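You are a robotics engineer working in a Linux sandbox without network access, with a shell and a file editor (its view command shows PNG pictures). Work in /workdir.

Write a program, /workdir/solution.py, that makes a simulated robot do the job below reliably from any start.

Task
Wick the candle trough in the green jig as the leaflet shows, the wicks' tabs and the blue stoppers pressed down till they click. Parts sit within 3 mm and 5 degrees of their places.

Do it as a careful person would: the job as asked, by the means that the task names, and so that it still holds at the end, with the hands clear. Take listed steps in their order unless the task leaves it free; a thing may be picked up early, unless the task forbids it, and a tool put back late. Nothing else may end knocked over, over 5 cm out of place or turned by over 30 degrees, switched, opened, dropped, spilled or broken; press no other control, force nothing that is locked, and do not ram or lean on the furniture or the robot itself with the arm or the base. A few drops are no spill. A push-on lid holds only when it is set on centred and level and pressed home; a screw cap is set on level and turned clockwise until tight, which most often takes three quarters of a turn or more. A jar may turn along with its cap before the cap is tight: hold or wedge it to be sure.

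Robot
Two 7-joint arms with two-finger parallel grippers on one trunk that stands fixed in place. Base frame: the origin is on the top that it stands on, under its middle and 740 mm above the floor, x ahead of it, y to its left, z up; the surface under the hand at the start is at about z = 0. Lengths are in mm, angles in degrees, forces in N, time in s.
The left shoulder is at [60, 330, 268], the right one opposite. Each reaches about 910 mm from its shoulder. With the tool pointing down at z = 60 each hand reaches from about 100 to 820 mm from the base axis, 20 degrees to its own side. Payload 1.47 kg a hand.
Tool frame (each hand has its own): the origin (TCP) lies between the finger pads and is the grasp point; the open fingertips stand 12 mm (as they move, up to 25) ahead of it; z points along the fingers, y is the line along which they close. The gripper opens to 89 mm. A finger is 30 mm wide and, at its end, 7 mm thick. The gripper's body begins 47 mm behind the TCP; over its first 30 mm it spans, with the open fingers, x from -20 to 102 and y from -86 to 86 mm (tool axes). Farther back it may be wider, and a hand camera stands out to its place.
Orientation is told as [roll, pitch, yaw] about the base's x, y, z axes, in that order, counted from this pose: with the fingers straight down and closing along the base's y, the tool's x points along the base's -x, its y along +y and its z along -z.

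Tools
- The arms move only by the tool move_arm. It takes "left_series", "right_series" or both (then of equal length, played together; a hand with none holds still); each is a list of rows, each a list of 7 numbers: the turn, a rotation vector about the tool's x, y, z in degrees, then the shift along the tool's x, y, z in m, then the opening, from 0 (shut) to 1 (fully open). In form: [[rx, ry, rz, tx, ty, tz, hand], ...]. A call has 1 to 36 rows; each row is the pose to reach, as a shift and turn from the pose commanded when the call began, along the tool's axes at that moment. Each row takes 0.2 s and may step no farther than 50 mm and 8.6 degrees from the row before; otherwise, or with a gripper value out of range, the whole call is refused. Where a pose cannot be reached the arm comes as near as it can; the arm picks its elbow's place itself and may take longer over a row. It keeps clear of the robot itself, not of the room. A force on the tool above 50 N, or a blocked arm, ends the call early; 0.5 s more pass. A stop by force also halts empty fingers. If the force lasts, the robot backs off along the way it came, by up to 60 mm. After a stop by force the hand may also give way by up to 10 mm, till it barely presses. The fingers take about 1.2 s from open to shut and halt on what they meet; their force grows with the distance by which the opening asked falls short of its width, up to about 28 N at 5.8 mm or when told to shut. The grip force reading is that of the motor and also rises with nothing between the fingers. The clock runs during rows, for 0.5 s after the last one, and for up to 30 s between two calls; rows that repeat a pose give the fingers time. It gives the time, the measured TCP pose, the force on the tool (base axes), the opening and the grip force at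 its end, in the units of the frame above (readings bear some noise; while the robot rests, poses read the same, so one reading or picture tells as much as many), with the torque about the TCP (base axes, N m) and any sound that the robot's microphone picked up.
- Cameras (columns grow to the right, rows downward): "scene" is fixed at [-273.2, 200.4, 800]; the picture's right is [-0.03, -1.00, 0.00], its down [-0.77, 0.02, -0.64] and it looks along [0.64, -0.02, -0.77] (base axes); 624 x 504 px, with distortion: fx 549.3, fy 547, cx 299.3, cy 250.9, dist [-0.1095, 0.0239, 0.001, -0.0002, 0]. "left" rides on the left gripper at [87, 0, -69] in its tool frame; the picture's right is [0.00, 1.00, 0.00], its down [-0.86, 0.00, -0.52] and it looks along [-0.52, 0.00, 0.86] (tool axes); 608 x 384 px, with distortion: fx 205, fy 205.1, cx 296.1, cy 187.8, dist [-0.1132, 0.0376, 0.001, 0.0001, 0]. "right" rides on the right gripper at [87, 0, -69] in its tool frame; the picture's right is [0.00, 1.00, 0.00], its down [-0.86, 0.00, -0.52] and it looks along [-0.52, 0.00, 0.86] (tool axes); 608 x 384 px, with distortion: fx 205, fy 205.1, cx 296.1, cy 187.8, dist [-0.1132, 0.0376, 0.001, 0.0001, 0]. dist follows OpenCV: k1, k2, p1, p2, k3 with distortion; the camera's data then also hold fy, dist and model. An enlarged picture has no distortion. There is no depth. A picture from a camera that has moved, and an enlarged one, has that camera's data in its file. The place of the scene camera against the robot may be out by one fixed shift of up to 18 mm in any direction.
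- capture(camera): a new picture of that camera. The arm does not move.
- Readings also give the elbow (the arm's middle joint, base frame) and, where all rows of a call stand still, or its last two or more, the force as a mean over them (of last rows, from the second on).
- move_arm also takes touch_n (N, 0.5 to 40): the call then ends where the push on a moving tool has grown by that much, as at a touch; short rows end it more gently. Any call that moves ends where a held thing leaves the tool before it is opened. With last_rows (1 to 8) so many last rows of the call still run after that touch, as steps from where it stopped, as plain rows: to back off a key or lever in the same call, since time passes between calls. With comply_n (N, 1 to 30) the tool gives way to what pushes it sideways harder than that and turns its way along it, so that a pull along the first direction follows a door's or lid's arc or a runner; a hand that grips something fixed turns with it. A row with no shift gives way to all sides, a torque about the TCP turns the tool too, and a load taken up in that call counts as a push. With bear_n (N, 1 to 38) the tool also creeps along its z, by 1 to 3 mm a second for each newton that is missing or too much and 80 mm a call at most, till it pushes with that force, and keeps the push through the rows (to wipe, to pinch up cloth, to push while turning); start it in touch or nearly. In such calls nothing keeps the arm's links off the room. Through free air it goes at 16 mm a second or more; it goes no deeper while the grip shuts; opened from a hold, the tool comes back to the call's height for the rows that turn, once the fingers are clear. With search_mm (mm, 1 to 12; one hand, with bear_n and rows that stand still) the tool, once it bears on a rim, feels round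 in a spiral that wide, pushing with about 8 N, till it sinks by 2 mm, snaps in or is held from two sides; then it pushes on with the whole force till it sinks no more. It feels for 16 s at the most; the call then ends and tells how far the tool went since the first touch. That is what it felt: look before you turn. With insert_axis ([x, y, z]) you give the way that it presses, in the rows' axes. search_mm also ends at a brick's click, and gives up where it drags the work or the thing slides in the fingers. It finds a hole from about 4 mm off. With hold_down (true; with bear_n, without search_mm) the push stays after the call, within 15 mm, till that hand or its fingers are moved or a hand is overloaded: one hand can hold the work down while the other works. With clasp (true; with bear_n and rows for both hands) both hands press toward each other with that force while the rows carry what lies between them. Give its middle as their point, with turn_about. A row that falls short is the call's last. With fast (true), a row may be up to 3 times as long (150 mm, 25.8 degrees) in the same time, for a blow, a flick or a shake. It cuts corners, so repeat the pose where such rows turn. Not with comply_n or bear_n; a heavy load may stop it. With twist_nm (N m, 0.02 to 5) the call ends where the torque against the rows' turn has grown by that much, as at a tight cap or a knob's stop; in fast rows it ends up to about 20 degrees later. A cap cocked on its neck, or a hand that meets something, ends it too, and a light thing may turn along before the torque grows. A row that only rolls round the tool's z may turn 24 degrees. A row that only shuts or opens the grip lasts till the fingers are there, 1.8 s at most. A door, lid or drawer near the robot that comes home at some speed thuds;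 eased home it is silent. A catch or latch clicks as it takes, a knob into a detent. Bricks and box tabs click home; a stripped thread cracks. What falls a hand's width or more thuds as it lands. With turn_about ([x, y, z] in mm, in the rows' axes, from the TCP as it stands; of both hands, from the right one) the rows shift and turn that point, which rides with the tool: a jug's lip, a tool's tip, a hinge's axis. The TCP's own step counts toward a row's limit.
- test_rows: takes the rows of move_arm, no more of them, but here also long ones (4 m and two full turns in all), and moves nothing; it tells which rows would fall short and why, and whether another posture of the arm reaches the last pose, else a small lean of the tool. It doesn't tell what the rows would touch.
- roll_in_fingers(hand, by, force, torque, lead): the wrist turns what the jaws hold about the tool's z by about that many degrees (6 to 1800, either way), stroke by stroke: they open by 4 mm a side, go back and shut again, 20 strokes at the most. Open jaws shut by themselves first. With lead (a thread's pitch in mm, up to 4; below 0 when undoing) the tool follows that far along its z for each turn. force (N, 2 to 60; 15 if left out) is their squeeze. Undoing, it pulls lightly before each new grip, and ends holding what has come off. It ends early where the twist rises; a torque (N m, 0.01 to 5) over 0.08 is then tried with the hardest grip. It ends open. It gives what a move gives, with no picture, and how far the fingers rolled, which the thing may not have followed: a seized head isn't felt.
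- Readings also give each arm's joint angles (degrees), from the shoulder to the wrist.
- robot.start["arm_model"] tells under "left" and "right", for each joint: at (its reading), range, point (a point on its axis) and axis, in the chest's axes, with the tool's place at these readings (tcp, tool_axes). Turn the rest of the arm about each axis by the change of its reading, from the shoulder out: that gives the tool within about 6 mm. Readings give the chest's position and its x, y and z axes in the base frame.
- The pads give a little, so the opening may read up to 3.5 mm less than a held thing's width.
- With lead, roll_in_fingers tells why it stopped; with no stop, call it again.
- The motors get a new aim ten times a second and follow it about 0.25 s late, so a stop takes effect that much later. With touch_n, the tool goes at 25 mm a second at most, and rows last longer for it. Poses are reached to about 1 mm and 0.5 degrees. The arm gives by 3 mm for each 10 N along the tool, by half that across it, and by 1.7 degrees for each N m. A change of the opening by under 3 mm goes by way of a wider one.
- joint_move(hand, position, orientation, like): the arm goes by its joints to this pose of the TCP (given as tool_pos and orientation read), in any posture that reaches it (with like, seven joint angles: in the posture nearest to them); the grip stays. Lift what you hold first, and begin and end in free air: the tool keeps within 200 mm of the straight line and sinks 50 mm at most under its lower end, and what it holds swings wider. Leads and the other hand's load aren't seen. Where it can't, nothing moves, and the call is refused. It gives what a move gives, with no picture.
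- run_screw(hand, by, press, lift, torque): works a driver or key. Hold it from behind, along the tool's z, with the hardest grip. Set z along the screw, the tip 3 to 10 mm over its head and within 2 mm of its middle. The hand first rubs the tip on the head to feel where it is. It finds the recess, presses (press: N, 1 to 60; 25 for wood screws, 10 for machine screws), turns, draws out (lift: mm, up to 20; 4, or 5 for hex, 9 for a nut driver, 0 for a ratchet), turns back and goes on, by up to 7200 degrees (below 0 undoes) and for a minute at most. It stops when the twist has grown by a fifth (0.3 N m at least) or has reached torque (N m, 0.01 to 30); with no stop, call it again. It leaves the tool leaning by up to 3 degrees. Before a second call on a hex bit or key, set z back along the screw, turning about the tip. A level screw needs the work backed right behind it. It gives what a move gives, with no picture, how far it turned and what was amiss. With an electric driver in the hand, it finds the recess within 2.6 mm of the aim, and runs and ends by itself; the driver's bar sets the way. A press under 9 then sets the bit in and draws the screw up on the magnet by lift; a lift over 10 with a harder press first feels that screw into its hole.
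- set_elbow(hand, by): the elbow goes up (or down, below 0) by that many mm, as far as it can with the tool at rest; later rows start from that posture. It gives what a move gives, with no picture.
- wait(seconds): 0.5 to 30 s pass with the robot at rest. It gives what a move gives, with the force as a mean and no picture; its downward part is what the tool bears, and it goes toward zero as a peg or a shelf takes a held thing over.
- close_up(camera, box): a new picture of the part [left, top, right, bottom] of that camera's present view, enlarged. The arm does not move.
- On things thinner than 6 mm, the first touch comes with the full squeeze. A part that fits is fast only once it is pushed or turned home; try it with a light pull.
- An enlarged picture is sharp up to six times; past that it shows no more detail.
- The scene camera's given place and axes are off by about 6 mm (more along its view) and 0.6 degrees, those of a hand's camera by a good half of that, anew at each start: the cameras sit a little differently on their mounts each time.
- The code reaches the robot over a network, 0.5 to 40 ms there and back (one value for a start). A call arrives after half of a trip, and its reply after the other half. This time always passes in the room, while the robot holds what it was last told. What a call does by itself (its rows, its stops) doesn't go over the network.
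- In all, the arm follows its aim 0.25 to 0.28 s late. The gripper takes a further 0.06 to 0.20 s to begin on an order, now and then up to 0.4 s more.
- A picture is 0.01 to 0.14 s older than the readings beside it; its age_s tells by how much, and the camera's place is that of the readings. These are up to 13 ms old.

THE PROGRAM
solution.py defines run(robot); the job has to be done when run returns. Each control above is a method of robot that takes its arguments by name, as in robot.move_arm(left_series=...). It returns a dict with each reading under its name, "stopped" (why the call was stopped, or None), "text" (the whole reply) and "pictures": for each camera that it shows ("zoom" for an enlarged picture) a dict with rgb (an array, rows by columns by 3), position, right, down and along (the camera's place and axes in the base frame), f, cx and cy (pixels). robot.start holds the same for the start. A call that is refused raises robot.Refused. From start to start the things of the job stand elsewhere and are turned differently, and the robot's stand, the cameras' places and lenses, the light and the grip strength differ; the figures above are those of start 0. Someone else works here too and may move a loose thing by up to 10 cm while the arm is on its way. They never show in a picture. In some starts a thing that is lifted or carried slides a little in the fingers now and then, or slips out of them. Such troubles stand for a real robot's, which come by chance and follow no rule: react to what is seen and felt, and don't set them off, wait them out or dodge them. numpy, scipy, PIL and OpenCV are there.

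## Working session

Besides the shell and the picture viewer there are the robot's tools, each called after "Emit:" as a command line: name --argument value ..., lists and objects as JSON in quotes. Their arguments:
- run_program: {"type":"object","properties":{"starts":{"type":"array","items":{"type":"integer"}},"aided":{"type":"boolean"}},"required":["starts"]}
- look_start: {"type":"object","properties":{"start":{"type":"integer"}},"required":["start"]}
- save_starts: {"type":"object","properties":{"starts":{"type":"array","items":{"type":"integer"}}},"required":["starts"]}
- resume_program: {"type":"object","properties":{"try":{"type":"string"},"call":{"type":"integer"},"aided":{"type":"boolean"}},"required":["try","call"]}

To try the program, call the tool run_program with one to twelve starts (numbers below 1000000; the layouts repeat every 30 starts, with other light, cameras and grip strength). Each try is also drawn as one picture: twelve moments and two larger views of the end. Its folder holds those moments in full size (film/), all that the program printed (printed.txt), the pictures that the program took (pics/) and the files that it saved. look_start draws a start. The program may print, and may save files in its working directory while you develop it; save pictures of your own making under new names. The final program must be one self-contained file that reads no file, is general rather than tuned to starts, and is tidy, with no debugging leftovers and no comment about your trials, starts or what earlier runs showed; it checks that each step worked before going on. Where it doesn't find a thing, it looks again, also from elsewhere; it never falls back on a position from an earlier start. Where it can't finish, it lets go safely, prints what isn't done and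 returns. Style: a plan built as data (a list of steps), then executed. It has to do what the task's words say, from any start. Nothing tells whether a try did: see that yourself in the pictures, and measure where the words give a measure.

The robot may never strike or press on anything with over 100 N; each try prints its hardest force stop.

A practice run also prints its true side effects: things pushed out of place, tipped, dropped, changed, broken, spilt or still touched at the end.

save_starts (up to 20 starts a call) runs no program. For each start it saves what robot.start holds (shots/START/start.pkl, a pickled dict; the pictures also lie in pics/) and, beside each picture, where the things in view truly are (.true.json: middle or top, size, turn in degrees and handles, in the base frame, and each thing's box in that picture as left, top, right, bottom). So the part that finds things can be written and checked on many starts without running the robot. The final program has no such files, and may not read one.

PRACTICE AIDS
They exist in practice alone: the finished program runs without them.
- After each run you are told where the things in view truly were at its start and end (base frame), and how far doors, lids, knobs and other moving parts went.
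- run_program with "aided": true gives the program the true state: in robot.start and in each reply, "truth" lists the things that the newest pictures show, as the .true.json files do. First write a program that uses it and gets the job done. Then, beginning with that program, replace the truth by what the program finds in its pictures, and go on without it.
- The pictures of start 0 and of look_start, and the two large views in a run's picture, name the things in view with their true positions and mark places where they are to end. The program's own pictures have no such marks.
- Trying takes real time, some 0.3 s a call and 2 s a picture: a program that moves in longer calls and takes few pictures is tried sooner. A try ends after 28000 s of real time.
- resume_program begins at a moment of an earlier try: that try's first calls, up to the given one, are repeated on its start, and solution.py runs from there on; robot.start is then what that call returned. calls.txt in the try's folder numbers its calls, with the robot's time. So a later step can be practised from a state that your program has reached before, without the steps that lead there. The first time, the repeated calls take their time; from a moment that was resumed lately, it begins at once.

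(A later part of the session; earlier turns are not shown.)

```bash
cd /workdir; cat runs/019_start5/log.txt | cut -c1-210 | sed -n '150,420p'
```

```text
 191 171 joint l t220 [327.3, 203.2, 154.3] [   0    0 -135] F [-0.3, -1.0, -1.3] w 22.0 q [ 16 -30  10 157   6  53  65] dq 1   
 193   fit039 bar q0.88 [  0.96  -0.18 -26.42] y179.8 l0.1 d [-0.31 -0.23  0.07] 
 193   fit040 bar q0.92 [ -0.7   -0.19 -25.42] y179.8 l0.1 d [-1.97 -0.23  1.08] 
 195 175 move_ l t223 [327.3, 203.2, 141.3] [   0    0 -135] F [0.0, -0.1, -0.3] w 22.0 n4 touch 3  
 196 176 move_ l t224 [329.0, 203.7, 139.6] [   0    0 -135] F [-0.1, 0.3, 0.3] w 22.0 n2 touch 3  
 197 177 move_ l t224 [328.2, 202.9, 137.7] [   0    0 -135] F [0.0, -0.5, -1.1] w 22.0 n2 touch 3  
 198 178 move_ l t225 [328.1, 203.1, 136.5] [   0    0 -135] F [0.8, 0.1, -0.2] w 22.0 n2 touch 3  
 201 179 move_ l t228 [328.0, 203.7, 125.4] [   0    0 -135] F [-0.6, -0.6, -0.4] w 22.0 n12 touch 2.5  
 203 180 move_ l t230 [327.9, 203.4, 101.3] [   0    0 -135] F [-0.4, -0.5, -1.0] w 22.0 n5 touch 3  
 204 181 move_ l t231 [327.8, 203.3, 99.4] [   0    0 -135] F [0.0, -0.1, -0.3] w 22.0 n2 touch 3  
 205 182 move_ l t232 [327.9, 203.3, 98.3] [   0    0 -135] F [-1.1, 0.7, -0.3] w 22.0 n2 touch 3  
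 206 183 move_ l t233 [328.3, 203.3, 96.8] [   0    0 -135] F [-0.6, 0.2, -1.0] w 22.0 n2 touch 3  
 208 184 move_ l t235 [328.5, 203.5, 87.3] [   0    0 -135] F [0.7, 0.3, -0.1] w 22.0 n10 touch 2.5  
 210 185 move_ l t237 [328.6, 203.4, 87.1] [   0    0 -135] F [0.2, -0.2, 0.3] w 22.0 n9 touch 6 STOP stopped in row 4 (left hand): the force  
 210 ## gap 2.6737163205396257
 210 ## TROUBLE the bar does not go down
 213 186 move_ l t239 [328.2, 203.7, 200.2] [   0    0 -135] F [0.4, -0.6, -0.1] w 22.0 n9   
 215 187 joint l t240 [328.1, 203.2, 154.1] [   0    0 -135] F [0.8, -0.3, -1.5] w 22.0 q [ 15 -30  11 157   7  52  65] dq 2   
 217   fit041 bar q0.91 [  0.15  -0.18 -27.26] y179.8 l0.2 d [-0.81  0.04 -0.54] 
 217   fit042 bar q0.92 [ -0.6   -0.19 -28.11] y179.8 l0.1 d [-1.56  0.04 -1.39] 
 219 191 move_ l t243 [327.8, 203.2, 141.6] [   0    0 -135] F [1.1, -0.2, -0.2] w 22.0 n4 touch 3  
 220 192 move_ l t244 [327.1, 202.6, 140.2] [   0    0 -135] F [-0.1, 0.2, -0.8] w 22.0 n2 touch 3  
 221 193 move_ l t245 [327.2, 203.2, 138.8] [   0    0 -135] F [0.1, 0.6, -0.7] w 22.0 n2 touch 3  
 222 194 move_ l t246 [327.5, 202.4, 137.5] [   0    0 -135] F [0.3, 0.2, 0.0] w 22.0 n2 touch 3  
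 225 195 move_ l t248 [327.3, 202.9, 126.1] [   0    0 -135] F [0.3, -0.4, 0.1] w 22.0 n12 touch 2.5  
 228 196 move_ l t250 [327.7, 202.5, 101.6] [   0    0 -135] F [0.5, 0.8, -1.0] w 22.0 n5 touch 3  
 229 197 move_ l t251 [327.0, 203.5, 100.4] [   0    0 -135] F [0.1, -1.0, -0.6] w 22.0 n2 touch 3  
 230 198 move_ l t252 [327.5, 202.4, 99.2] [   0    0 -135] F [0.5, 0.1, -0.3] w 22.0 n2 touch 3  
 231 199 move_ l t253 [327.5, 202.7, 97.6] [   0    0 -135] F [0.3, -0.8, -0.5] w 22.0 n2 touch 3  
 233 200 move_ l t256 [327.9, 203.2, 88.7] [   0    0 -135] F [0.6, -0.8, -1.5] w 22.0 n10 touch 2.5  
 235 201 move_ l t257 [327.6, 203.3, 86.8] [   0    0 -135] F [0.3, 0.7, -0.2] w 22.0 n10 touch 6 STOP stopped in row 6 (left hand): the force  
 235 ## gap 1.5361419448476283
 236 202 move_ l t258 [327.6, 203.4, 86.7] [   0    0 -135] F [-0.1, 0.5, 0.5] w 29.6 n1   
 236 ## []
 237 203 move_ l t260 [327.3, 203.4, 154.4] [   0    0 -135] F [-0.1, 0.3, -0.5] w 29.6 n7   
 238 204 joint l t261 [317.3, 176.6, 212.9] [   0    0 -110] F [-0.4, 0.0, 0.2] w 29.6 q [ 16 -35  14 150   9  64  93] dq 1   
 241 207 joint l t264 [301.0, 193.8, 212.6] [   0    0 -160] F [-0.2, -0.7, -0.7] w 29.6 q [ 24 -39   5 153   3  66  46] dq 1   
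 242   fit043 trough q0.99 [326.91 201.98  12.  ] y44.7 l0.0 d [ 0.08 -0.04  0.  ] 
 242 ## trough in jig [-0.88 -0.34 12.  ]
 242   fit044 bar q1.00 [327.29 202.87  58.74] y44.8 l0.4 d [-0.    0.02  0.74] 
 242 ## bar in jig [ 0.01  0.02 58.74]
 242   fit045 tip q0.65 [290.23 165.18 107.2 ] y74.8 l0.0 d [ 0.59  0.21 -0.3 ] 
 242 ## tip in jig [-52.85  -0.61 107.2 ]
 242   fit046 tip q0.50 [327.58 202.56 107.82] y104.8 l0.0 d [-0.4  -0.43  0.32] 
 242 ## tip in jig [  0.    -0.4  107.82]
 243   fit047 tip q0.50 [366.12 240.54 107.39] y104.8 l0.0 d [-0.19 -0.49 -0.11] 
 243 ## tip in jig [ 54.1   -0.62 107.39]
 243 ## STEP stopper left 15
 244 210 move_ l t267 [301.2, 193.7, 212.7] [   0    0 -160] F [0.5, -0.3, 0.1] w 33.3 n1   
 245 211 joint l t269 [201.2, 139.2, 184.8] [  -5    6 -151] F [0.3, 0.1, -0.3] w 33.3 q [ 53 -43   5 159  -3  68  87] dq 2   
 245 212 joint l t270 [110.9, 134.3, 159.3] [   0   15 -142] F [-0.3, 0.2, 0.8] w 33.3 q [ 84 -47   5 166  -9  70 129] dq 4   
 247   fit048 stopper holder q0.99 [130.34 175.11   0.  ] y65.7 l0.0 d [ 2.34 -0.89  0.  ] 
 247   fit049 stopper q1.00 [111.63 134.13  14.  ] y65.7 l0.0 d [-0.17  0.02  0.  ] 
 248 216 move_ l t274 [111.5, 134.2, 67.3] [   0   15 -144] F [1.0, -0.1, 0.0] w 33.3 n8   
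 249   fit050 stopper holder q0.99 [130.02 175.08   0.  ] y65.7 l0.0 d [-0.32 -0.03  0.  ] 
 249   fit051 stopper q1.00 [111.38 134.16  14.  ] y65.7 l0.0 d [0.05 0.07 0.  ] 
 250 219 move_ l t277 [111.7, 135.0, 43.8] [   0   15 -144] F [-0.1, -0.2, -0.2] w 33.3 n5 touch 4  
 252   fit052 stopper holder q0.95 [130.16 175.19   0.  ] y65.7 l0.0 d [0.14 0.1  0.  ] 
 252   fit053 stopper q0.94 [111.47 134.37  14.  ] y65.7 l0.0 d [-0.08  0.12  0.  ] 
 253 222 move_ l t279 [111.6, 134.9, 43.9] [   0   15 -144] F [-0.1, 0.3, -0.1] w 14.7 n1   
 255 223 move_ l t281 [111.8, 134.0, 144.2] [   0   15 -144] F [-0.9, 0.0, -0.1] w 14.7 n8   
 256 224 joint l t283 [289.2, 164.9, 157.6] [   0   15 -106] F [-0.6, -1.1, -0.3] w 14.7 q [ 46 -27  -1 154 -15  61 128] dq 3   
 258   fit054 stopper q0.93 [  8.08  -0.15 -28.52] y-149.0 l14.9 d [ 0.33 -0.39  0.26] 
 258   fit055 stopper q0.93 [  8.71  -0.15 -29.3 ] y-149.2 l13.5 d [ 0.97 -0.38 -0.52] 
 258   fit056 tip q0.77 [288.29 163.85 107.5 ] y104.7 l0.0 d [-0.25 -0.14  0.  ] 
 259 228 move_ l t286 [289.2, 164.3, 149.0] [   0   15 -106] F [-0.8, -0.6, 0.8] w 14.7 n4 touch 3  
 260 229 move_ l t287 [288.0, 164.0, 146.9] [   0   15 -106] F [0.3, -1.3, -0.5] w 14.7 n2 touch 3  
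 261 230 move_ l t288 [287.8, 164.3, 145.6] [   0   15 -106] F [-0.2, 0.8, 0.1] w 14.7 n2 touch 3  
 262 231 move_ l t289 [287.9, 164.3, 144.8] [   0   15 -106] F [-0.3, 0.7, 1.4] w 14.7 n2 touch 3  
 264 232 move_ l t292 [288.8, 164.7, 132.9] [   0   15 -106] F [-0.3, -0.5, -0.1] w 14.7 n12 touch 2.5  heard: pop
 265 233 move_ l t293 [288.8, 164.7, 132.9] [   0   15 -106] F [-0.7, -0.4, -0.4] w 23.5 n1   
 266 234 move_ l t294 [289.0, 164.0, 137.2] [   0   15 -106] F [0.1, 0.1, 0.6] w 23.5 n3   
 266 235 move_ l t295 [289.0, 164.0, 137.2] [   0   15 -106] F [-0.2, 0.6, 0.0] w 7.2 n1   
 267 236 move_ l t297 [286.3, 157.6, 111.3] [   0   15 -106] F [0.2, -1.0, 0.0] w 7.2 n5 touch 4  
 268 237 move_ l t298 [286.4, 157.5, 109.7] [   0   15 -106] F [-0.2, 0.1, -1.0] w 7.2 n2   
 268 238 move_ l t299 [286.5, 158.0, 108.6] [   0   15 -106] F [-0.3, 0.6, 0.5] w 7.2 n2   
 269 239 move_ l t300 [286.8, 157.7, 107.1] [   0   15 -106] F [0.3, -0.7, -0.2] w 7.2 n2   
 269 240 move_ l t300 [286.6, 157.1, 105.9] [   0   15 -106] F [-0.2, -0.5, -0.3] w 7.2 n2   
 270 241 move_ l t301 [286.6, 157.5, 104.3] [   0   15 -106] F [-0.2, -1.0, 0.1] w 7.2 n2   heard: snap
 271 242 move_ l t303 [286.2, 158.0, 109.6] [   0   15 -106] F [-0.1, -0.4, 0.4] w 7.2 n4   
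 272 243 move_ l t304 [286.1, 158.0, 109.5] [   0   15 -105] F [0.1, -0.3, 0.0] w 20.1 n1   
 272 ## ['pop', 'snap']
 273 244 move_ l t306 [286.6, 157.7, 158.4] [   0   15 -105] F [0.5, -0.3, -0.3] w 20.1 n6   
 273 ## STEP stopper right 0
 274 245 joint l t308 [303.7, 31.4, 355.0] [  14    1 -109] F [-0.2, -0.2, 0.2] w 20.1 q [ 52 -27   3 126  -8  71 127] dq 4   
 276 246 joint l t309 [238.1, -15.2, 571.3] [  27  -15 -120] F [0.4, -0.1, 0.8] w 20.1 q [ 61 -29   3  98  -3  80 127] dq 4   
 276 247 joint l t311 [137.0, 42.0, 759.2] [  43  -29 -138] F [-0.1, -0.4, -0.3] w 20.1 q [ 71 -30   1  70   3  90 127] dq 4   
 277 248 move_ r t312 [347.3, -252.9, 760.1] [ 44 -27 -49] F [0.7, 0.8, 0.3] w 88.6 n1   
 278 249 joint r t314 [476.1, 7.7, 530.5] [ 18 -18 -10] F [0.6, 1.2, -0.7] w 88.6 q [  37    0    2   76   -1   80 -134] dq 3   
 279 250 joint r t315 [344.1, 211.9, 201.6] [ 0  0 25] F [0.3, 0.0, -0.8] w 88.6 q [  60   29    3   81   -2   70 -141] dq 3   
 281 253 joint r t317 [390.3, 186.3, 190.6] [  0  15 -15] F [1.0, -0.5, -0.3] w 88.6 q [  52   35    1   74   14   77 -116] dq 3   
 283 256 joint r t320 [321.0, 214.1, 201.9] [  0 -10 -55] F [-1.5, 0.1, -0.5] w 88.6 q [ 70  32  -3  76  -7  77 -56] dq 0   
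 285 259 joint r t323 [313.7, 188.0, 198.1] [  5   3 -84] F [-0.6, -0.1, 0.0] w 88.6 q [ 67  18  -2 100  -3  57 -29] dq 1   
 286 260 joint r t324 [300.3, 142.9, 190.3] [   0   15 -116] F [0.0, -0.5, 0.8] w 88.6 q [ 67   4  -4 123   1  37  -2] dq 4   
 289 263 joint r t327 [308.7, 200.9, 201.4] [   0    0 -175] F [0.2, -0.1, 0.4] w 88.6 q [63 24  2 90 -1 66 61] dq 1   
 292 266 joint r t330 [288.9, 255.8, 189.9] [  0  15 125] F [0.0, 1.3, -0.5] w 88.6 q [ 73  44   0  60 -12  86 130] dq 1   
 294   fit057 jig q0.94 [327.38 202.78   0.  ] y44.7 l0.0 d [ 0.09 -0.06  0.  ] CAL [ 3.22 -0.02  5.34] [ 0.   -0.04  0.01]
 295 269 move_ r t334 [289.0, 255.7, 190.0] [  0  15 125] F [-0.9, -0.8, -0.5] w 34.0 n1   
 296 270 joint r t336 [207.6, 233.6, 178.1] [  0   7 126] F [-0.9, 0.4, 0.2] w 34.4 q [ 74  28   4  87  -7  70 134] dq 1   
 296 271 joint r t337 [129.7, 174.6, 155.9] [  0   0 126] F [0.0, -0.4, -0.3] w 34.4 q [ 75  12   7 114  -2  54 138] dq 1   
 298   fit058 stopper holder q1.00 [129.99 175.25   0.  ] y65.4 l0.0 d [-0.17  0.06  0.  ] 
 298   fit059 stopper q1.00 [129.91 175.3   14.  ] y65.4 l0.0 d [-0.09  0.05  0.  ] 
 300 275 move_ r t340 [130.2, 174.9, 64.0] [  0   0 126] F [-0.3, -0.9, -0.1] w 33.9 n8   
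 301   fit060 stopper holder q0.99 [130.28 175.1    0.  ] y65.4 l0.0 d [ 0.29 -0.15  0.  ] 
 301   fit061 stopper q0.96 [130.23 175.06  14.  ] y65.4 l0.0 d [ 0.04 -0.08  0.  ] 
 302 278 move_ r t344 [130.1, 174.8, 41.4] [  0   0 126] F [-0.4, -0.7, 1.1] w 33.9 n5 touch 4  
 303   fit062 stopper holder q0.95 [130.16 175.13   0.  ] y65.4 l0.0 d [-0.12  0.03  0.  ] 
 303   fit063 stopper q0.82 [130.1  175.12  14.  ] y65.4 l0.0 d [-0.02  0.02  0.  ] 
 304 281 move_ r t346 [130.1, 175.1, 41.2] [  0   0 126] F [-0.1, 0.3, -0.4] w 14.5 n1   
 307 282 move_ r t348 [130.4, 175.3, 140.9] [  0   0 126] F [-0.2, -0.1, 0.4] w 14.5 n8   
 308 283 joint r t350 [325.8, 202.0, 155.9] [  0   0 105] F [0.7, -0.1, 0.0] w 14.5 q [ 64  28   0  92   0  61 138] dq 1   
 310   fit064 stopper q0.96 [  0.68  -0.23 -27.14] y-60.2 l0.3 d [ 0.42 -0.23  0.26] 
 311   fit065 stopper q0.96 [  0.98  -0.23 -27.29] y-60.2 l1.8 d [ 0.72 -0.23  0.11] 
 311   fit066 tip q0.96 [327.62 200.91 107.5 ] y44.7 l0.0 d [ 0.72 -1.07  0.  ] 
 313 287 move_ r t354 [327.6, 200.2, 146.0] [  0   0 105] F [-0.5, -0.1, 0.6] w 14.5 n4 touch 3  
 313 288 move_ r t355 [327.0, 201.3, 144.7] [  0   0 105] F [0.8, -0.1, 0.0] w 14.5 n2 touch 3  
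 314 289 move_ r t356 [328.4, 200.2, 143.3] [  0   0 105] F [0.4, -0.1, -0.8] w 14.5 n2 touch 3  
 315 290 move_ r t356 [327.1, 200.4, 141.6] [  0   0 105] F [-0.1, 0.4, -0.3] w 14.5 n2 touch 3  
 317 291 move_ r t359 [327.6, 200.8, 135.2] [  0   0 105] F [-0.6, 0.5, -0.4] w 14.5 n12 touch 2.5 STOP stopped in row 10 (right hand): the forc heard: pop
 317 ## blocked at 108.05872480371096
 319 292 move_ r t361 [327.9, 200.3, 155.7] [  0   0 105] F [0.6, 0.3, 0.1] w 14.5 n5   
 320   fit067 stopper q0.95 [  0.71  -0.22 -27.17] y-60.2 l0.5 d [-0.04  0.13 -0.13] 
 321   fit068 stopper q0.95 [  1.11  -0.23 -27.44] y-60.2 l1.8 d [ 0.35  0.12 -0.4 ] 
 321   fit069 tip q0.92 [327.51 200.95 107.5 ] y44.7 l0.0 d [ 0.6  -1.03  0.  ] 
 322 295 move_ r t364 [327.4, 200.0, 146.4] [  0   0 105] F [0.1, -1.0, -1.1] w 14.5 n4 touch 3  
 323 296 move_ r t364 [327.6, 200.4, 145.2] [  0   1 105] F [-0.4, 0.0, 0.2] w 14.5 n2 touch 3  
 324 297 move_ r t365 [327.3, 200.6, 144.0] [  0   1 105] F [0.1, 0.0, -0.2] w 14.5 n2 touch 3  
 324 298 move_ r t366 [327.5, 200.5, 141.6] [  0   1 105] F [-0.6, 0.2, 0.2] w 14.5 n2 touch 3  
 328 299 move_ r t369 [327.3, 200.6, 131.5] [  0   1 105] F [0.1, -0.6, 0.5] w 14.5 n12 touch 2.5  
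 329 300 move_ r t370 [327.3, 200.6, 131.5] [  0   1 105] F [-0.2, -1.1, 0.0] w 23.7 n1   
 329 301 move_ r t371 [327.2, 200.2, 134.9] [  0   1 105] F [0.0, 0.5, 0.4] w 23.7 n3   
 330 302 move_ r t372 [327.5, 200.7, 135.2] [  0   1 105] F [-0.2, 0.9, 0.2] w 7.8 n1   
 330 303 move_ r t374 [327.5, 201.3, 112.4] [  0   1 105] F [0.1, -1.0, 0.7] w 7.8 n5 touch 4  
 331 304 move_ r t375 [327.7, 201.2, 110.4] [  0   1 105] F [-0.2, 0.0, -0.2] w 7.8 n2   
 331 305 move_ r t376 [327.5, 201.3, 109.2] [  0   1 105] F [-0.4, 0.1, -0.3] w 7.8 n2   
 332 306 move_ r t377 [327.5, 201.3, 107.8] [  0   1 105] F [-0.3, 0.7, -0.2] w 7.8 n2   
 332 307 move_ r t378 [327.6, 201.2, 106.2] [  0   1 105] F [-0.8, -0.2, 0.7] w 7.8 n2   
 333 308 move_ r t379 [327.6, 201.3, 105.3] [  0   1 105] F [-0.2, 0.1, 0.1] w 7.8 n2   
 334 309 move_ r t380 [327.8, 201.6, 104.1] [  0   1 105] F [0.0, -0.8, 2.0] w 7.8 n2   heard: snap
 335 310 move_ r t381 [327.5, 201.1, 108.5] [  0   1 105] F [-0.1, -0.1, 0.0] w 7.8 n4   
 336 311 move_ r t382 [327.4, 201.0, 109.7] [  0   1 105] F [-0.5, -0.8, -0.1] w 20.3 n1   
 336 ## ['pop', 'snap']
 337 312 move_ r t384 [327.2, 201.6, 155.6] [  0   1 105] F [-0.7, 0.5, 0.2] w 20.3 n6   
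 337 ## STEP stopper right 0
 338 313 move_ r t385 [327.2, 201.6, 155.4] [  0   1 105] F [-0.4, 0.3, 0.1] w 33.6 n1   
 338 314 joint r t386 [148.6, 215.6, 156.1] [  0   0 155] F [0.2, -0.4, 1.0] w 33.6 q [ 77  20   4 104  -2  57 107] dq 1   
 340   fit070 stopper holder q1.00 [129.77 175.32   0.  ] y65.4 l0.0 d [-0.39  0.19  0.  ] 
 340   fit071 stopper q1.00 [148.5  216.22  14.  ] y65.4 l0.0 d [-0.03  0.    0.  ] 
 341 318 move_ r t390 [148.8, 216.3, 64.2] [  0   0 155] F [0.0, 0.8, -1.0] w 33.6 n8   
 342   fit072 stopper holder q0.97 [130.16 175.7    0.  ] y65.4 l0.0 d [0.38 0.39 0.  ] 
 343   fit073 stopper q0.95 [148.83 216.53  14.  ] y65.4 l0.0 d [-0.03 -0.09  0.  ] 
 343 321 move_ r t393 [149.3, 216.5, 41.4] [  0   0 155] F [0.2, 0.3, 0.6] w 33.6 n5 touch 4  
 345   fit074 stopper holder q0.98 [129.99 175.57   0.  ] y65.4 l0.0 d [-0.17 -0.13  0.  ] 
 345   fit075 stopper q0.82 [148.64 216.41  14.  ] y65.4 l0.0 d [-0.  0.  0.] 
 346 324 move_ r t396 [149.2, 216.6, 41.6] [  0   0 156] F [-0.4, -0.3, 1.2] w 15.4 n1   
 347 325 move_ r t398 [149.2, 216.5, 141.4] [  0   0 156] F [0.5, 0.8, -0.4] w 15.4 n8   
 349 326 joint r t399 [365.6, 239.6, 155.2] [  0   0 134] F [-0.5, -0.4, -0.8] w 14.2 q [ 63  39  -2  74   1  68 107] dq 2   
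 350   fit076 stopper q0.96 [  1.11  -0.23 -28.07] y-89.8 l0.6 d [ 0.73 -0.28  0.53] 
 351   fit077 stopper q0.97 [  1.2   -0.23 -28.04] y-89.8 l1.8 d [ 0.81 -0.28  0.55] 
 351   fit078 tip q0.96 [366.79 240.24 107.5 ] y44.7 l0.0 d [1.51 0.27 0.  ] 
 353 330 move_ r t402 [367.0, 239.6, 147.3] [  0   0 134] F [0.2, 0.5, 1.1] w 14.2 n4 touch 3  
 354 331 move_ r t403 [367.1, 239.5, 146.2] [  0   0 134] F [0.6, 0.6, -0.4] w 14.2 n2 touch 3  
 355 332 move_ r t404 [367.0, 239.6, 145.0] [  0   0 134] F [0.2, -0.8, -0.1] w 14.2 n2 touch 3  
 355 333 move_ r t405 [366.9, 239.5, 142.8] [  0   0 134] F [0.2, 0.2, -0.2] w 14.2 n2 touch 3  
 359 334 move_ r t408 [368.1, 239.8, 132.0] [  0   0 134] F [0.5, 0.0, 0.3] w 14.2 n12 touch 2.5  heard: pop
 360 335 move_ r t409 [368.0, 239.7, 132.1] [  0   0 134] F [0.3, -0.6, -0.5] w 24.2 n1   
 360 336 move_ r t410 [367.7, 239.6, 135.1] [  0   0 134] F [0.1, 0.8, 0.7] w 24.2 n3   
 361 337 move_ r t412 [366.9, 239.1, 135.4] [  0   0 134] F [-0.9, -0.1, 0.5] w 7.0 n1   
 361 338 move_ r t413 [366.6, 239.7, 111.8] [  0   0 134] F [0.5, -0.3, 0.5] w 7.0 n5 touch 4  
 362 339 move_ r t414 [366.6, 240.0, 109.7] [  0   0 134] F [0.2, 0.0, -0.5] w 7.0 n2   
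 362 340 move_ r t415 [366.5, 240.1, 109.1] [  0   0 134] F [0.0, 0.2, 0.7] w 7.0 n2   
 363 341 move_ r t416 [366.5, 240.0, 107.9] [  0   0 134] F [0.4, -0.3, -0.6] w 7.0 n2   
 363 342 move_ r t417 [366.7, 240.2, 105.6] [  0   0 134] F [-0.1, -0.3, 0.4] w 7.0 n2   
 364 343 move_ r t418 [366.7, 240.8, 105.0] [  0   0 134] F [-1.3, -0.2, 1.0] w 7.0 n2   
 365 344 move_ r t419 [366.5, 240.4, 104.1] [  0   0 134] F [-0.8, 1.0, 2.0] w 7.0 n2   heard: snap
 366 345 move_ r t420 [367.2, 239.9, 108.5] [  0   0 134] F [0.1, -0.3, 0.1] w 7.0 n4   
 366 346 move_ r t421 [367.0, 240.4, 108.8] [  0   0 134] F [0.4, 0.0, -0.4] w 19.6 n1   
 366 ## ['pop', 'snap']
 367 347 move_ r t423 [366.8, 240.2, 156.0] [  0   0 134] F [0.6, 0.0, 0.5] w 19.6 n6   
 368 348 joint r t424 [317.2, 228.0, 212.6] [  0   0 110] F [-0.3, -0.4, -0.4] w 19.6 q [ 66  30   0  79   0  71 136] dq 0   
 371 351 joint r t427 [302.2, 211.1, 213.0] [  0   0 160] F [0.0, -0.3, 0.6] w 19.6 q [63 25  3 87 -1 69 87] dq 1   
 372   fit079 trough q0.97 [326.49 203.1   12.  ] y44.6 l0.0 d [-0.42  1.12  0.  ] 
 372 ## trough in jig [-0.41  0.85 12.  ]
 372   fit080 bar q0.65 [327.12 202.58  58.22] y44.6 l0.2 d [-0.18 -0.26  0.22] 
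 372 ## bar in jig [-0.33  0.04 58.22]
 373   fit081 tip q0.98 [288.03 163.69 106.81] y74.8 l0.0 d [-1.61 -1.28 -0.69] 
 373 ## tip in jig [-55.47  -0.13 106.81]
 373   fit082 tip q1.00 [326.9  202.37 105.58] y104.8 l0.0 d [-1.07 -0.63 -1.92] 
 373 ## tip in jig [ -0.63   0.04 105.58]
 373   fit083 tip q0.91 [366.2  241.06 105.74] y104.8 l0.0 d [-0.11  0.03 -1.76] 
 373 ## tip in jig [ 54.52  -0.08 105.74]
 373   fit084 stopper q0.93 [288.02 163.9   65.97] y104.7 l0.0 d [-0.51 -0.09 -0.03] 
 373 ## stopper in jig [-55.32   0.03  65.97]
 373   fit085 stopper q0.94 [327.24 202.58  65.64] y44.7 l0.0 d [ 0.34  0.6  -0.36] 
 373 ## stopper in jig [-0.24 -0.05 65.64]
 373   fit086 stopper q0.92 [366.48 241.39  65.43] y44.7 l0.0 d [ 1.19  1.42 -0.57] 
 373 ## stopper in jig [54.94 -0.04 65.43]
 373 ## real time 373
```

```bash
cd /workdir; cat parts/p4_fit.py parts/p7_cell.py
```

```text
# ---------------------------------------------------------------- fine fit of outlines

def rounded(length, width, radius, z):
    """The outline of a rectangle with round corners."""
    arc = ring(radius, z)[1::2]
    return arc + np.sign(arc) * (length / 2 - radius, width / 2 - radius, 0)


def turned_part(*profile, x=0.0):
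    """The hull of a round part, from pairs of radius and height."""
    return np.vstack([ring(radius, z, x) for radius, z in profile])


SEATS = (-54, 0, 54)  # where the rings, the wicks and the bar's holes lie along the jig
SLOTS = (-45, 0, 45)  # where the parts stand along their holders
PLATE_TOP, RING_FLOOR, POCKET_FLOOR, BAR_TOP, WICK_LENGTH = 12.0, 17.0, 58.0, 66.0, 90.5
WICK_TOP = RING_FLOOR + WICK_LENGTH
POSTS = [box((side * 92, side * 125.5), (-24, 24), (12, 68)) for side in (-1, 1)]
GUIDES = [box((a * 52, a * 72), (b * 28.5, b * 40), (12, 22)) for a in (-1, 1) for b in (-1, 1)]
EARS = [box((side * 128, side * 152), (-14, 14), (0, 9)) for side in (-1, 1)]
TAB, STEM = turned_part((9.4, 0.1), (9.4, 0.6)), turned_part((1.25, 9), (1.25, WICK_LENGTH))
STOPPER = turned_part((7.5, 0), (7.5, 12), (6.5, 13))
SPIGOT = turned_part((3.7, -5), (3.7, 0))

# A shape is a list of layers (colour, convex parts, parts that hide them), with its origin in the middle of its foot.
# The colour None stands for any edge, a leading minus for a hole in that colour.
SHAPES = {
    "jig": [("green", [box((-129.5, 129.5), (-44.5, 44.5), (0, 11.7)), *POSTS], GUIDES + EARS)],
    "trough": [("purple", [np.vstack([rounded(178, 54, 7, 0), rounded(180, 56, 8, 1.5),
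                                      rounded(180, 56, 8, 44.5), rounded(178, 54, 7, 46)])], [])],
    "bar": [("pale", [box((-115, 115), (-11, 11), (0, 8))], []), ("-pale", [ring(4.3, 7.5, x) for x in SEATS], [])],
    "wick": [(None, [TAB], [STEM]), ("bright", [STEM], [])],
    "tip": [(None, [turned_part((1.25, -9), (1.25, 0))], [turned_part((1.25, -30), (1.25, -8))]),
            ("bright", [ring(1.25, 0)], [])],
    "stopper": [("blue", [STOPPER, SPIGOT], [])],
    "wick holder": [("tan", [box((-70, 70), (-24, 24), (14,))], [])],
    "stopper holder": [("tan", [box((-70, 70), (-20, 20), (14,))], [])],
    "leaflet": [("pale", [np.vstack([box((-210, 210), (-96, 96), (0,)), box((-210, 210), (90,), (265,))])], [])],
}


def bodies(name, place):
    """The convex parts of a thing where it stands."""
    return [moved(place, part) for part in SHAPES[name][0][1] + SHAPES[name][0][2]]


def outline(view, place, layer, sight):
    """Points on the visible outline of a layer, in its own frame, with their outward normals in the picture."""
    colour, parts, blockers = layer
    points, ahead = [], []
    for part in parts:
        local = moved(inv(view.camera) @ place, part)
        rays = (local[:, :2] / np.maximum(local[:, 2:], 5)).astype("f4")
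        corners = part[cv2.convexHull(rays, returnPoints=False)[:, 0]]
        steps = np.roll(corners, -1, 0) - corners
        lengths = norm(steps, axis=1)
        marks = np.linspace(0, lengths.sum(), 602)[1:-1]
        edge = np.searchsorted(np.cumsum(lengths), marks)
        tangents = steps[edge] / lengths[edge, None]
        points.append(corners[edge] + (marks - np.cumsum(lengths)[edge] + lengths[edge])[:, None] * tangents)
        ahead.append(points[-1] + lengths.sum() / 601 * tangents)
    points = np.vstack(points)
    pixels, depth = view.project(moved(place, points))
    steps = view.project(moved(place, np.vstack(ahead)))[0] - pixels
    lengths = norm(steps, axis=1) + 1e-9
    normals = steps[:, ::-1] * (1, -1) / lengths[:, None]
    ranges = norm(moved(place, points) - view.camera[:3, 3], axis=1)
    free = depth > 5
    for side in (-3, 3):
        free &= sample(sight, (pixels + side * normals)[None])[0] > ranges
    if len(parts + blockers) > 1:
        own = view.cover([moved(place, part) for part in parts + blockers])
        free &= sample(own, (pixels + 3 * normals)[None])[0] > 0.8 * FAR
    run = np.cumsum(lengths * free)
    keep = np.diff(run // np.clip(run[-1] / 200, 2, 7), prepend=0) > 0
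    return points[keep], normals[keep] * (-1 if colour and colour[0] == "-" else 1)


def edge_strength(view, colour, pixels, normals):
    """How much the picture looks like a layer's edge at pixels (n, k, 2) with normals (n, 2), from 0 to 1."""
    normals = normals[:, None]
    inner, outer = (sample(view.rgb, pixels + by * normals) for by in (-0.8, 0.8))
    change = inner[..., 2] - outer[..., 2] if colour == "bright" else abs(inner - outer).mean(2)
    contrast = np.maximum(change, 0) / (inner.mean(2) + outer.mean(2) + 40)
    strength = contrast / (contrast + 0.04) * (np.minimum(inner.max(2), outer.max(2)) > 0)
    if colour in (None, "bright"):
        return strength
    inner, outer = (sample(view.colours[colour.lstrip("-")], pixels + by * normals) for by in (-2.5, 2.5))
    return strength * ramp(inner - outer, -0.05, 0.6)


def find_edges(view, place, shape, sight, reach, jointly):
    """Outline points, their normals, the pixels of the edges found within reach (mm) and the strength of those."""
    layers = [(layer[0], *outline(view, place, layer, sight)) for layer in shape]
    layers = [(colour, points, normals, view.project(moved(place, points))[0])
              for colour, points, normals in layers if len(points)]
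    if not layers:
        return np.zeros((0, 3)), np.zeros((0, 2)), np.zeros((0, 2)), np.zeros(0)
    points, normals, pixels = (np.vstack([layer[i] for layer in layers]) for i in (1, 2, 3))
    span = max(2.5, reach * view.focal[0] / np.median(view.project(moved(place, points))[1]))
    if jointly:
        steps = np.linspace(-span, span, min(61, int(span * 1.3) | 1))
        shifts = np.dstack(np.meshgrid(steps, steps)).reshape(1, -1, 2)
        total = sum(edge_strength(view, colour, at[:, None] + shifts, out).sum(0) for colour, _, out, at in layers)
        best = (total * (1 - 0.1 * norm(shifts[0], axis=1) / span)).argmax()
        return points, normals, pixels + shifts[0, best], np.full(len(points), 0.5)
    steps = np.arange(-span, span + 0.1, 0.25 if span < 12 else 0.5)
    strength = np.vstack([edge_strength(view, colour, at[:, None] + steps[:, None] * out[:, None], out)
                          for colour, _, out, at in layers])
    peak = (strength * (1 - 0.25 * abs(steps) / span)).argmax(1)
    height = strength[np.arange(len(peak)), peak]
    mass = np.maximum(strength - 0.75 * height[:, None], 0) * (abs(steps - steps[peak, None]) < 2) + 1e-9
    offset = mass @ steps / mass.sum(1)
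    return points, normals, pixels + offset[:, None] * normals, height


FLAT = (20, 20, 0, 0, 0, 10)  # how far a thing that lies flat may be from a guess: shifts, then turns
CAMERA_PLAY = (4, 4, 5, 0.5, 0.5, 0.5)
BLOOM = 0.15  # how much larger or smaller than it is a thing may look


def fit(shape, guess, views, play=FLAT, reach=12.0, hiding=(), pivot=None, calibrate=False):
    """The pose at which a shape's outline matches the views, and the share of the outline that was seen to match.

    play is about the axes of pivot. With calibrate, how the views' camera sits is fitted as well.
    """
    pivot = guess if pivot is None else pivot
    spread = np.r_[play, CAMERA_PLAY if calibrate else np.zeros(6), BLOOM]
    free = np.nonzero(spread)[0]
    sights = [view.sight(hiding) for view in views]

    def unpack(values):
        values = values * spread
        return pivot @ pose(values[:3], values[3:6]) @ inv(pivot) @ guess, pose(values[6:9], values[9:12])

    def misfit(values):
        place, fix = unpack(values)
        errors = []
        for view, (points, normals, found, _) in zip(views, edges):
            pixels, depth = view.project(moved(place, points), view.mount @ fix if calibrate else None)
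            errors.append(((pixels - found) * normals).sum(1) + values[12] * BLOOM * view.focal[0] / depth)
        return np.concatenate(errors)

    values = np.zeros(13)
    for stage, span in enumerate([reach, *(s for s in (8, 5, 3, 2) if s < reach), 1.2, 0.8, 0.6]):
        edges = [find_edges(view, unpack(values)[0], shape, sight, span, stage == 0) for view, sight in zip(views, sights)]
        strength = np.concatenate([edge[3] for edge in edges])
        if len(strength) < 12:
            return guess, 0.0
        for _ in range(4):
            errors = misfit(values)
            slopes = np.column_stack([(misfit(values + 1e-3 * np.eye(13)[i]) - errors) / 1e-3 for i in free])
            scale = max(0.7, 1.5 * np.median(abs(errors[strength >= min(0.15, strength.max())])))
            weights = ramp(strength, 0.08, 0.45) / (1 + (errors / scale) ** 2) / (3 * scale ** 2)
            values[free] -= np.linalg.solve(slopes.T @ (weights[:, None] * slopes) + np.eye(len(free)),
                                            slopes.T @ (weights * errors) + values[free])
        if calibrate:
            views[0].eye.fix = unpack(values)[1]
    return unpack(values)[0], float(np.mean((strength > 0.2) & (abs(misfit(values)) < 1.5)))


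# ---------------------------------------------------------------- the things and where they are

# width: between the fingers; opening: to take it; release: to let it go; floor: height of the fingertips over its foot;
# turns: in how many steps it may be turned; balls: x, y, z, radius that fill it.
Kind = namedtuple("Kind", "width height opening release floor turns balls")
KINDS = {
    "trough": Kind(56, 46, 84, 70, 22, 2, [(x, 0, 23, 34) for x in (-66, -33, 0, 33, 66)]),
    "wick": Kind(2.5, WICK_LENGTH, 24, 16, 66, 12, [(0, 0, 4, 10), (0, 0, 25, 4), (0, 0, 45, 4)]),
    "bar": Kind(22, 8, 46, 30, 1.5, 2, [(x, 0, 4, 12) for x in np.linspace(-105, 105, 13)]),
    "stopper": Kind(15, 13, 34, 24, 2, 12, [(0, 0, 4, 10)]),
}


class Thing:
    """state is "loose", "held", "lost" or "seated"."""

    def __init__(self, name, place, holder=None):
        self.name, self.place, self.holder, self.state = name, place, holder, "loose"
        self.kind, self.shape, self.in_hand = KINDS.get(name), SHAPES[name], None

    def bodies(self):
        return bodies(self.name, self.place)

    def solids(self):
        parts = self.shape[0][1] + self.shape[0][2]
        return [solid(self.place @ pose((part.min(0) + part.max(0)) / 2), np.ptp(part, axis=0) / 2) for part in parts]

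    def corners(self, margin):
        """The corners of a box round it, in its own frame."""
        points = np.vstack(self.shape[0][1] + self.shape[0][2])
        return box(*zip(points.min(0) - (margin, margin, 0), points.max(0) + (margin, margin, 0)))

    def surroundings(self, margin):
        return moved(self.place, self.corners(margin))


class Cell:
    """The robot's hands and what is known of the bench."""

    def __init__(self, robot):
        self.robot, self.things, self.walls, self.active = robot, [], [], None
        self.hands = [Hand(self, side) for side in ("left", "right")]

    def all(self, name, *states):
        return [thing for thing in self.things if thing.name == name and (not states or thing.state in states)]

    def one(self, name):
        return self.all(name)[0]

    def shift(self, thing, place):
        """Notes a thing's new place; what stands in it goes along."""
        place = max((place, place @ flat(yaw=180)), key=lambda each: each[:3, 0] @ thing.place[:3, 0])
        for each in self.things:
            if each.holder is thing:
                each.place = place @ inv(thing.place) @ each.place
        thing.place = place

    def space(self, hand, alone=False):
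        """The obstacles for a hand; the other arm is among them unless alone."""
        face = self.one("leaflet").place @ pose((0, -96, 0), (55, 0, 0))
        large = [*self.walls, solid(face @ flat(0, 162, -75), (215, 162, 75), 8)]
        if not alone:
            other = self.hands[hand is self.hands[0]]
            centres, radii = other.chain.balls(other.joints, hand_balls(other.width))
            large += [solid(pose(centre), (0, 0, 0), radius + 5) for centre, radius in zip(centres[0], radii)
                      if radius > 15]
        small = [solid(flat(z=-500), (3000, 3000, 500))]
        small += [part for thing in self.things if thing.state in ("loose", "seated") and thing.name != "leaflet"
                  for part in thing.solids()]
        return Space(large, small)

    def hiding(self, *names):
        """The parts of those things that may hide another."""
        return [part for name in names for thing in self.all(name, "loose", "seated") for part in thing.bodies()]

    def survey(self):
        """Raises both hands, tips their cameras towards the robot and finds everything roughly."""
        views = []
        for change in (flat(z=-60), flat(z=-246) @ pose(turn=(0, 45, 0)) @ flat(z=246)):
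            shares = np.linspace(0, 1, 9)[1:]
            pivot = flat(z=-246) if norm(turn_of(change)) else np.eye(4)
            swing = inv(pivot) @ change @ pivot
            steps = [pivot @ pose(k * swing[:3, 3], k * turn_of(swing)) @ inv(pivot) for k in shares]
            rows = [[*turn_of(step).tolist(), *(step[:3, 3] / 1000).tolist(), 1.0] for step in steps]
            self.hands[0].call(self.robot.move_arm, left_series=rows, right_series=rows)
            views += [hand.look() for hand in self.hands]
        for hand in self.hands:
            hand.aim = hand.tool
            hand.eye.tune(np.vstack([view.rgb for view in views if view.eye is hand.eye]))
        for view in views:
            view.classify()
        self.map_bench(Survey(views))
        survey = Survey(views, self.hiding("leaflet"))
        for name in ("jig", "trough", "bar"):
            place = survey.find(PATTERNS[name], self.bench_top(20))[0][1]
            self.things.append(Thing(name, raised(place, 12 if name == "bar" else 0)))
        places = [place for _, place in survey.find(PATTERNS["holder"], self.bench_top(20), 2)]
        blue = survey.votes("blue", 22)
        places.sort(key=lambda place: blue[within(place, (65, 20))].sum())
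        for name, height, place in zip(("wick", "stopper"), (6, 14), places):
            holder = Thing(name + " holder", place)
            self.things += [holder] + [Thing(name, place @ flat(x, 0, height), holder) for x in SLOTS]

    def map_bench(self, survey):
        """Finds the bench top, the walls that stand at its sides, and the leaflet."""
        self.bench, self.half = survey.bench()
        wall, seen = survey.votes("wall", 0), survey.votes(None, 0)
        for turn, (ahead, across) in zip((0, 90, 180, 270), (self.half, self.half[::-1]) * 2):
            edge = self.bench @ flat(yaw=turn) @ flat(ahead)
            strip = within(edge @ flat(110), (80, across))
            if wall[strip].sum() >= 0.6 * seen[strip].sum():
                self.walls.append(solid(edge @ flat(500), (500, 3000, 3000)))
        place = survey.find(PATTERNS["leaflet"], self.bench_top(70), turns=360)[0][1]
        self.things.append(Thing("leaflet", place))

    def bench_top(self, margin):
        return within(self.bench, self.half - margin)

    def in_sight(self, hand, tools, point):
        """Whether the hand's camera, at these tool poses, would see a point past the mast and the leaflet."""
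        cameras = (np.array(tools) @ hand.mount)[:, None, :3, 3]
        rays = point + np.linspace(0.05, 1, 20)[:, None] * (cameras - point)
        return distance(STAND + self.space(hand, True).large, rays).min(1) > 6

    def use(self, hand):
        """Makes a hand the working one: the other steps aside, and its camera is calibrated on the jig."""
        if self.active is not hand:
            self.park(self.hands[hand is self.hands[0]])
            self.active = hand
        if not hand.eye.calibrated:
            self.calibrate(hand)

    def park(self, hand):
        """Draws an arm up and away from the work."""
        chain, balls = hand.chain, hand.balls()
        postures = np.array([[turn, lean, 0, bend, 0, 90, hand.joints[6]] for turn in range(-150, 151, 15)
                             for lean, bend in ((-45, 130), (-40, 105), (-30, 70), (-15, 45))], float)
        work = np.array([thing.place[:3, 3] + z * UP for thing in self.things if thing.kind for z in (200, 450)]
                        + [self.one("jig").place[:3, 3] + z * UP for z in (200, 450)])
        centres = chain.balls(postures, balls)[0]
        away = norm(centres[:, 13:, None] - work, axis=3).min((1, 2))
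        spread = norm((centres - chain.foot)[..., :2], axis=2).max(1)
        free = chain.clearance(postures, balls, self.space(hand))
        score = np.minimum(away, 380) + 4 * np.minimum(free, 50) - 0.4 * spread
        score -= 0.3 * abs(postures - hand.joints).sum(1)
        for index in np.argsort(-score)[:6]:
            try:
                if free[index] > 15:
                    return hand.travel(postures[index])
            except Trouble:
                continue

    def lookouts(self, hand, point, away, yaws, tilts=(0, 20)):
        """Tool poses from which the hand's camera sees a point from that far away, clear of the fingers."""
        seen = hand.mount[:3, 3] + away * np.array([-0.26, 0, 0.966])
        tools = [flat(*point, yaw) @ pose(turn=(0, tilt, 0)) @ FINGERS_DOWN @ pose(-seen)
                 for yaw in yaws for tilt in tilts]
        return [[tool] for tool, free in zip(tools, self.in_sight(hand, tools, point)) if free]

    def visit(self, hand, point, away, yaws, tilts=(0, 20)):
        """Brings the camera to the best lookout; false if there is none."""
        tracks = self.lookouts(hand, point, away, yaws, tilts)
        try:
            return bool(tracks) and hand.reach(tracks) >= 0
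        except Slipped:
            raise
        except Trouble:
            return False

    def calibrate(self, hand):
        """Views the jig from all round, which tells both where it is and how the camera sits."""
        jig, views = self.one("jig"), []
        hand.grip(FULL_OPENING)
        yaws = np.arange(0, 360, 60) + yaw_of(jig.place)
        tracks = np.array([self.lookouts(hand, jig.place[:3, 3] + 300 * UP, 0, [yaw], (0,)) or [[hand.tool]]
                           for yaw in yaws])[:, 0]
        rolls = hand.chain.postures(tracks, hand.balls(), Space([], []), hand.joints)[1][:, 0, 6]
        order = np.argsort(rolls * (1 if hand.joints[6] < 0 else -1))
        for count, yaw in enumerate(yaws[order]):
            tilts = (15, 25) if count % 2 else (0, -10)
            point, near = jig.place[:3, 3] + 20 * UP, yaw + np.array([0, -20, 20])
            if self.visit(hand, point, 260, near, tilts) or self.visit(hand, point, 330, near, (0, 20, 40)):
                views.append(hand.look(jig.surroundings(10)))
        hiding = self.hiding("trough", "bar", "leaflet")
        place, match = fit(jig.shape, jig.place, views, reach=16, hiding=hiding, calibrate=True) if views else (0, 0)
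        if len(views) < 3 or match < 0.5:
            hand.eye.fix = np.eye(4)
            raise Trouble(f"the {hand.side} camera can't make out the jig")
        jig.place, hand.eye.calibrated = place, True
```

```bash
cd /workdir; cat dev/mini.py; for d in runs/*; do echo $d $(ls $d/pics 2>/dev/null | wc -l) $(head -c 150 $d/printed.txt 2>/dev/null | head -2 | tr '\n' '|'); done; ls runs/019_start5 | grep -v -E '^(f|v)[0-9]'; cat runs/019_start5/*.json 2>/dev/null | head -c 1500
```

```text
import numpy as np
from scipy.spatial.transform import Rotation as Rot
class M:
    def __init__(s,robot,h):
        s.r,s.h=robot,h; st=robot.start; s.p=np.array(st[h+'_tool_pos']); s.w=st[h+'_gripper_width']
        s.R=Rot.from_euler('xyz',st[h+'_orientation'],degrees=True).as_matrix()@np.diag([-1,1,-1])
    def go(s,d=(0,0,0),w=None,n=2,base=False,hold=2,**kw):
        if w is not None: s.w=w
        d=np.array(d,float); d=s.R.T@d if base else d
        rows=[[0,0,0,*map(float,d*min(1,(k+1)/n)/1000),s.w/89] for k in range(n+hold)]
        r=s.r.move_arm(**{s.h+'_series':rows},**kw); h=s.h
        print(r[h+'_tool_pos'],'F',r[h+'_force'],'w',r[h+'_gripper_width'],(r['stopped'] or '')[:25],[l for l in r['text'].split('\n') if l.startswith('heard')]); return r
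runs/002_start0 28 {'stopped': None, 'text': 'time_s: 0.0\nleft_tool_pos: [421.3, 328.2, 264.5]\nleft_orientation: [0.0, 0.0, 0.0]\nleft_force: [0.1, 0.5, 0.7]\nleft_mom
runs/003_start0 6 (0.9s) t 1.8 [329.9, 229.9, 260.9] [0.0, -0.4, 40.3] F [0.2, 0.1, -0.5] w 88.8 0.1 q [50.5, -42.0, -23.3, 144.1, -16.3, 75.9, -102.9] ["left joints
runs/004_start0 24 (0.8s) t 1.8 [330.5, 230.0, 261.0] [0.0, -0.5, 40.1] F [0.5, 0.0, -0.3] w 88.8 0.1 q [50.6, -41.9, -23.4, 144.0, -16.3, 75.9, -103.1] ["left joints
runs/005_start5 126 (1.2s) t 2.4 [367.1, 188.2, 197.4] [0.0, 0.3, -39.9] F [-1.2, 0.7, -0.1] w 88.5 0.0 q [77.8, -35.6, -47.5, 143.6, -28.2, 65.4, -170.9] []|snap j0_f
runs/006_start5 42 jgo [ -5. 19. -2. 105. 1. 55. -157.] t 2.2 [606.4, 388.2, 149.8] [0.3, 0.2, 29.9] F [-1.2, 0.7, -0.1] w 88.5 0.0 q [-5.2, 19.7, -0.9, 104.6
runs/007_start5 20 ['stopped', 'text', 'time_s', 'left_tool_pos', 'left_orientation', 'left_force', 'left_moment', 'left_gripper_width', 'left_grip_force', 'left_joint a
runs/008_start3 36 jgo err [-0.1 0.1 -0.1] t 2.0 [162.9, 131.1, 149.9] [0.2, -0.1, 22.8] F [0.3, -0.2, 0.6] w 88.7 0.1 q [62.9, -49.2, -0.2, 168.9, -0.3, 60.5, -94.2]
runs/009_start3 6 joint [ 0.1 -0. 0.6] [0. 0. 0.] 1.7|down fast [2.6 1.2 0.4] [ 0.1 -0. -0.1] 3.1|
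runs/010_start0 18 [[249.3, 328.2, 397.3], [0.0, 44.6, 0.0], [60.6, -28.2, -45.9, 109.6, -2.6, 132.7, -155.1], [214.7, -52.4, 416.4], [-0.1, 44.7, 0.0], [36.5, -6.1, 1.0
runs/011_start1 18 [[288.1, 4.9, 474.6], [-0.4, 44.8, -0.2], [23.8, 17.3, 16.2, 61.5, 32.3, 133.2, -123.4], [274.1, -431.6, 471.2], [-0.4, 44.7, -0.4], [-68.3, -10.6, 48
runs/011_start11 18 [[198.8, 276.9, 451.2], [0.2, 44.8, 0.0], [66.2, -34.2, -38.5, 107.2, 9.1, 137.0, -135.7], [264.5, -142.3, 402.9], [0.1, 44.9, 0.1], [65.5, -8.7, -37.
runs/011_start13 18 [[214.2, -55.4, 458.2], [0.0, 44.6, 0.0], [42.6, 10.9, 5.0, 73.0, 37.3, 123.4, -118.9], [171.5, -458.7, 489.1], [-0.1, 44.7, -0.2], [-55.9, -25.8, 24.
runs/011_start14 18 [[177.6, 364.4, 476.5], [0.0, 44.7, 0.1], [-43.0, -29.7, 25.0, 103.9, -9.6, 144.4, 148.9], [288.4, 17.5, 448.1], [0.1, 44.9, 0.1], [27.8, 18.1, 13.8,
runs/011_start16 18 [[248.2, 191.7, 423.0], [-0.2, 44.7, 0.0], [100.5, -35.3, -57.7, 103.9, 7.8, 124.5, -121.3], [200.7, -105.0, 470.5], [-0.2, 44.5, -0.1], [53.6, -12.2,
runs/011_start17 18 [[195.5, 131.9, 440.1], [0.1, 44.5, 0.0], [63.4, -19.2, -26.6, 104.9, 23.3, 125.8, -131.2], [248.3, -190.1, 417.2], [0.0, 44.6, -0.1], [85.3, -24.6, -
runs/011_start18 18 [[199.0, 274.2, 467.4], [0.0, 44.6, 0.0], [65.2, -32.1, -37.8, 103.6, 10.6, 139.2, -135.9], [209.3, -78.4, 430.8], [0.1, 44.8, 0.0], [43.1, -9.4, -7.3
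runs/011_start3 18 [[204.8, 269.6, 483.6], [0.2, 44.7, -0.1], [48.0, -23.5, -28.1, 98.2, 11.8, 143.4, -147.3], [216.0, -33.4, 414.3], [0.3, 44.9, 0.2], [36.3, -3.6, 2.8,
runs/011_start7 18 [[211.5, 69.3, 454.2], [-0.4, 44.8, -0.4], [36.2, -6.8, -0.8, 93.0, 31.3, 128.3, -132.8], [200.3, -273.1, 505.5], [0.0, 44.5, 0.0], [65.2, -27.4, -38.
runs/012_start5 76 STEP trough left -15|gap 0.10521788839489687 |
runs/013_start5 28 STEP trough left 0|Traceback (most recent call last):|
runs/014_start5 124 STEP trough left 0|gap -0.3124752011616607 |
runs/015_start5 2 [325.3, 201.3, 125.0] F [0.4, 0.6, 0.2] w 15.9 []|[326.9, 196.5, 124.6] F [0.2, 0.0, 0.3] w 15.9 []|
runs/016_start5 0 [325.3, 201.3, 125.0] F [0.4, 0.6, 0.2] w 15.9 []|zero x [0. 0. 0. 0. 0. 0. 0. 0.] y [0. 0. 0. 0. 0. 0. 0. 0.] z [0. 0. 0. 0. 0. 0. 0.]|
runs/017_start5 20 [325.4, 200.8, 152.6] F [0.4, 0.6, 0.2] w 15.9 []|2/1|
runs/018_start5 0 [325.0, 200.0, 177.7] F [0.4, 0.6, 0.2] w 15.9 []|1 2 {} [-0.3 -0.3] x [0.3 0.4 0.3 0.2 0.2 0.1 0.1 0.1 0.1] y [-0.3 -0.4 -0.3 -0.5 -0.7 -0.6 -0.4 -0
runs/019_start3 80 STEP trough left 0|blocked at 52.71694537996777|
runs/019_start5 122 STEP trough left 0|gap -0.00137515866697413|
calls.txt
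film
film.png
log.txt
pics
printed.txt
solution.py
```

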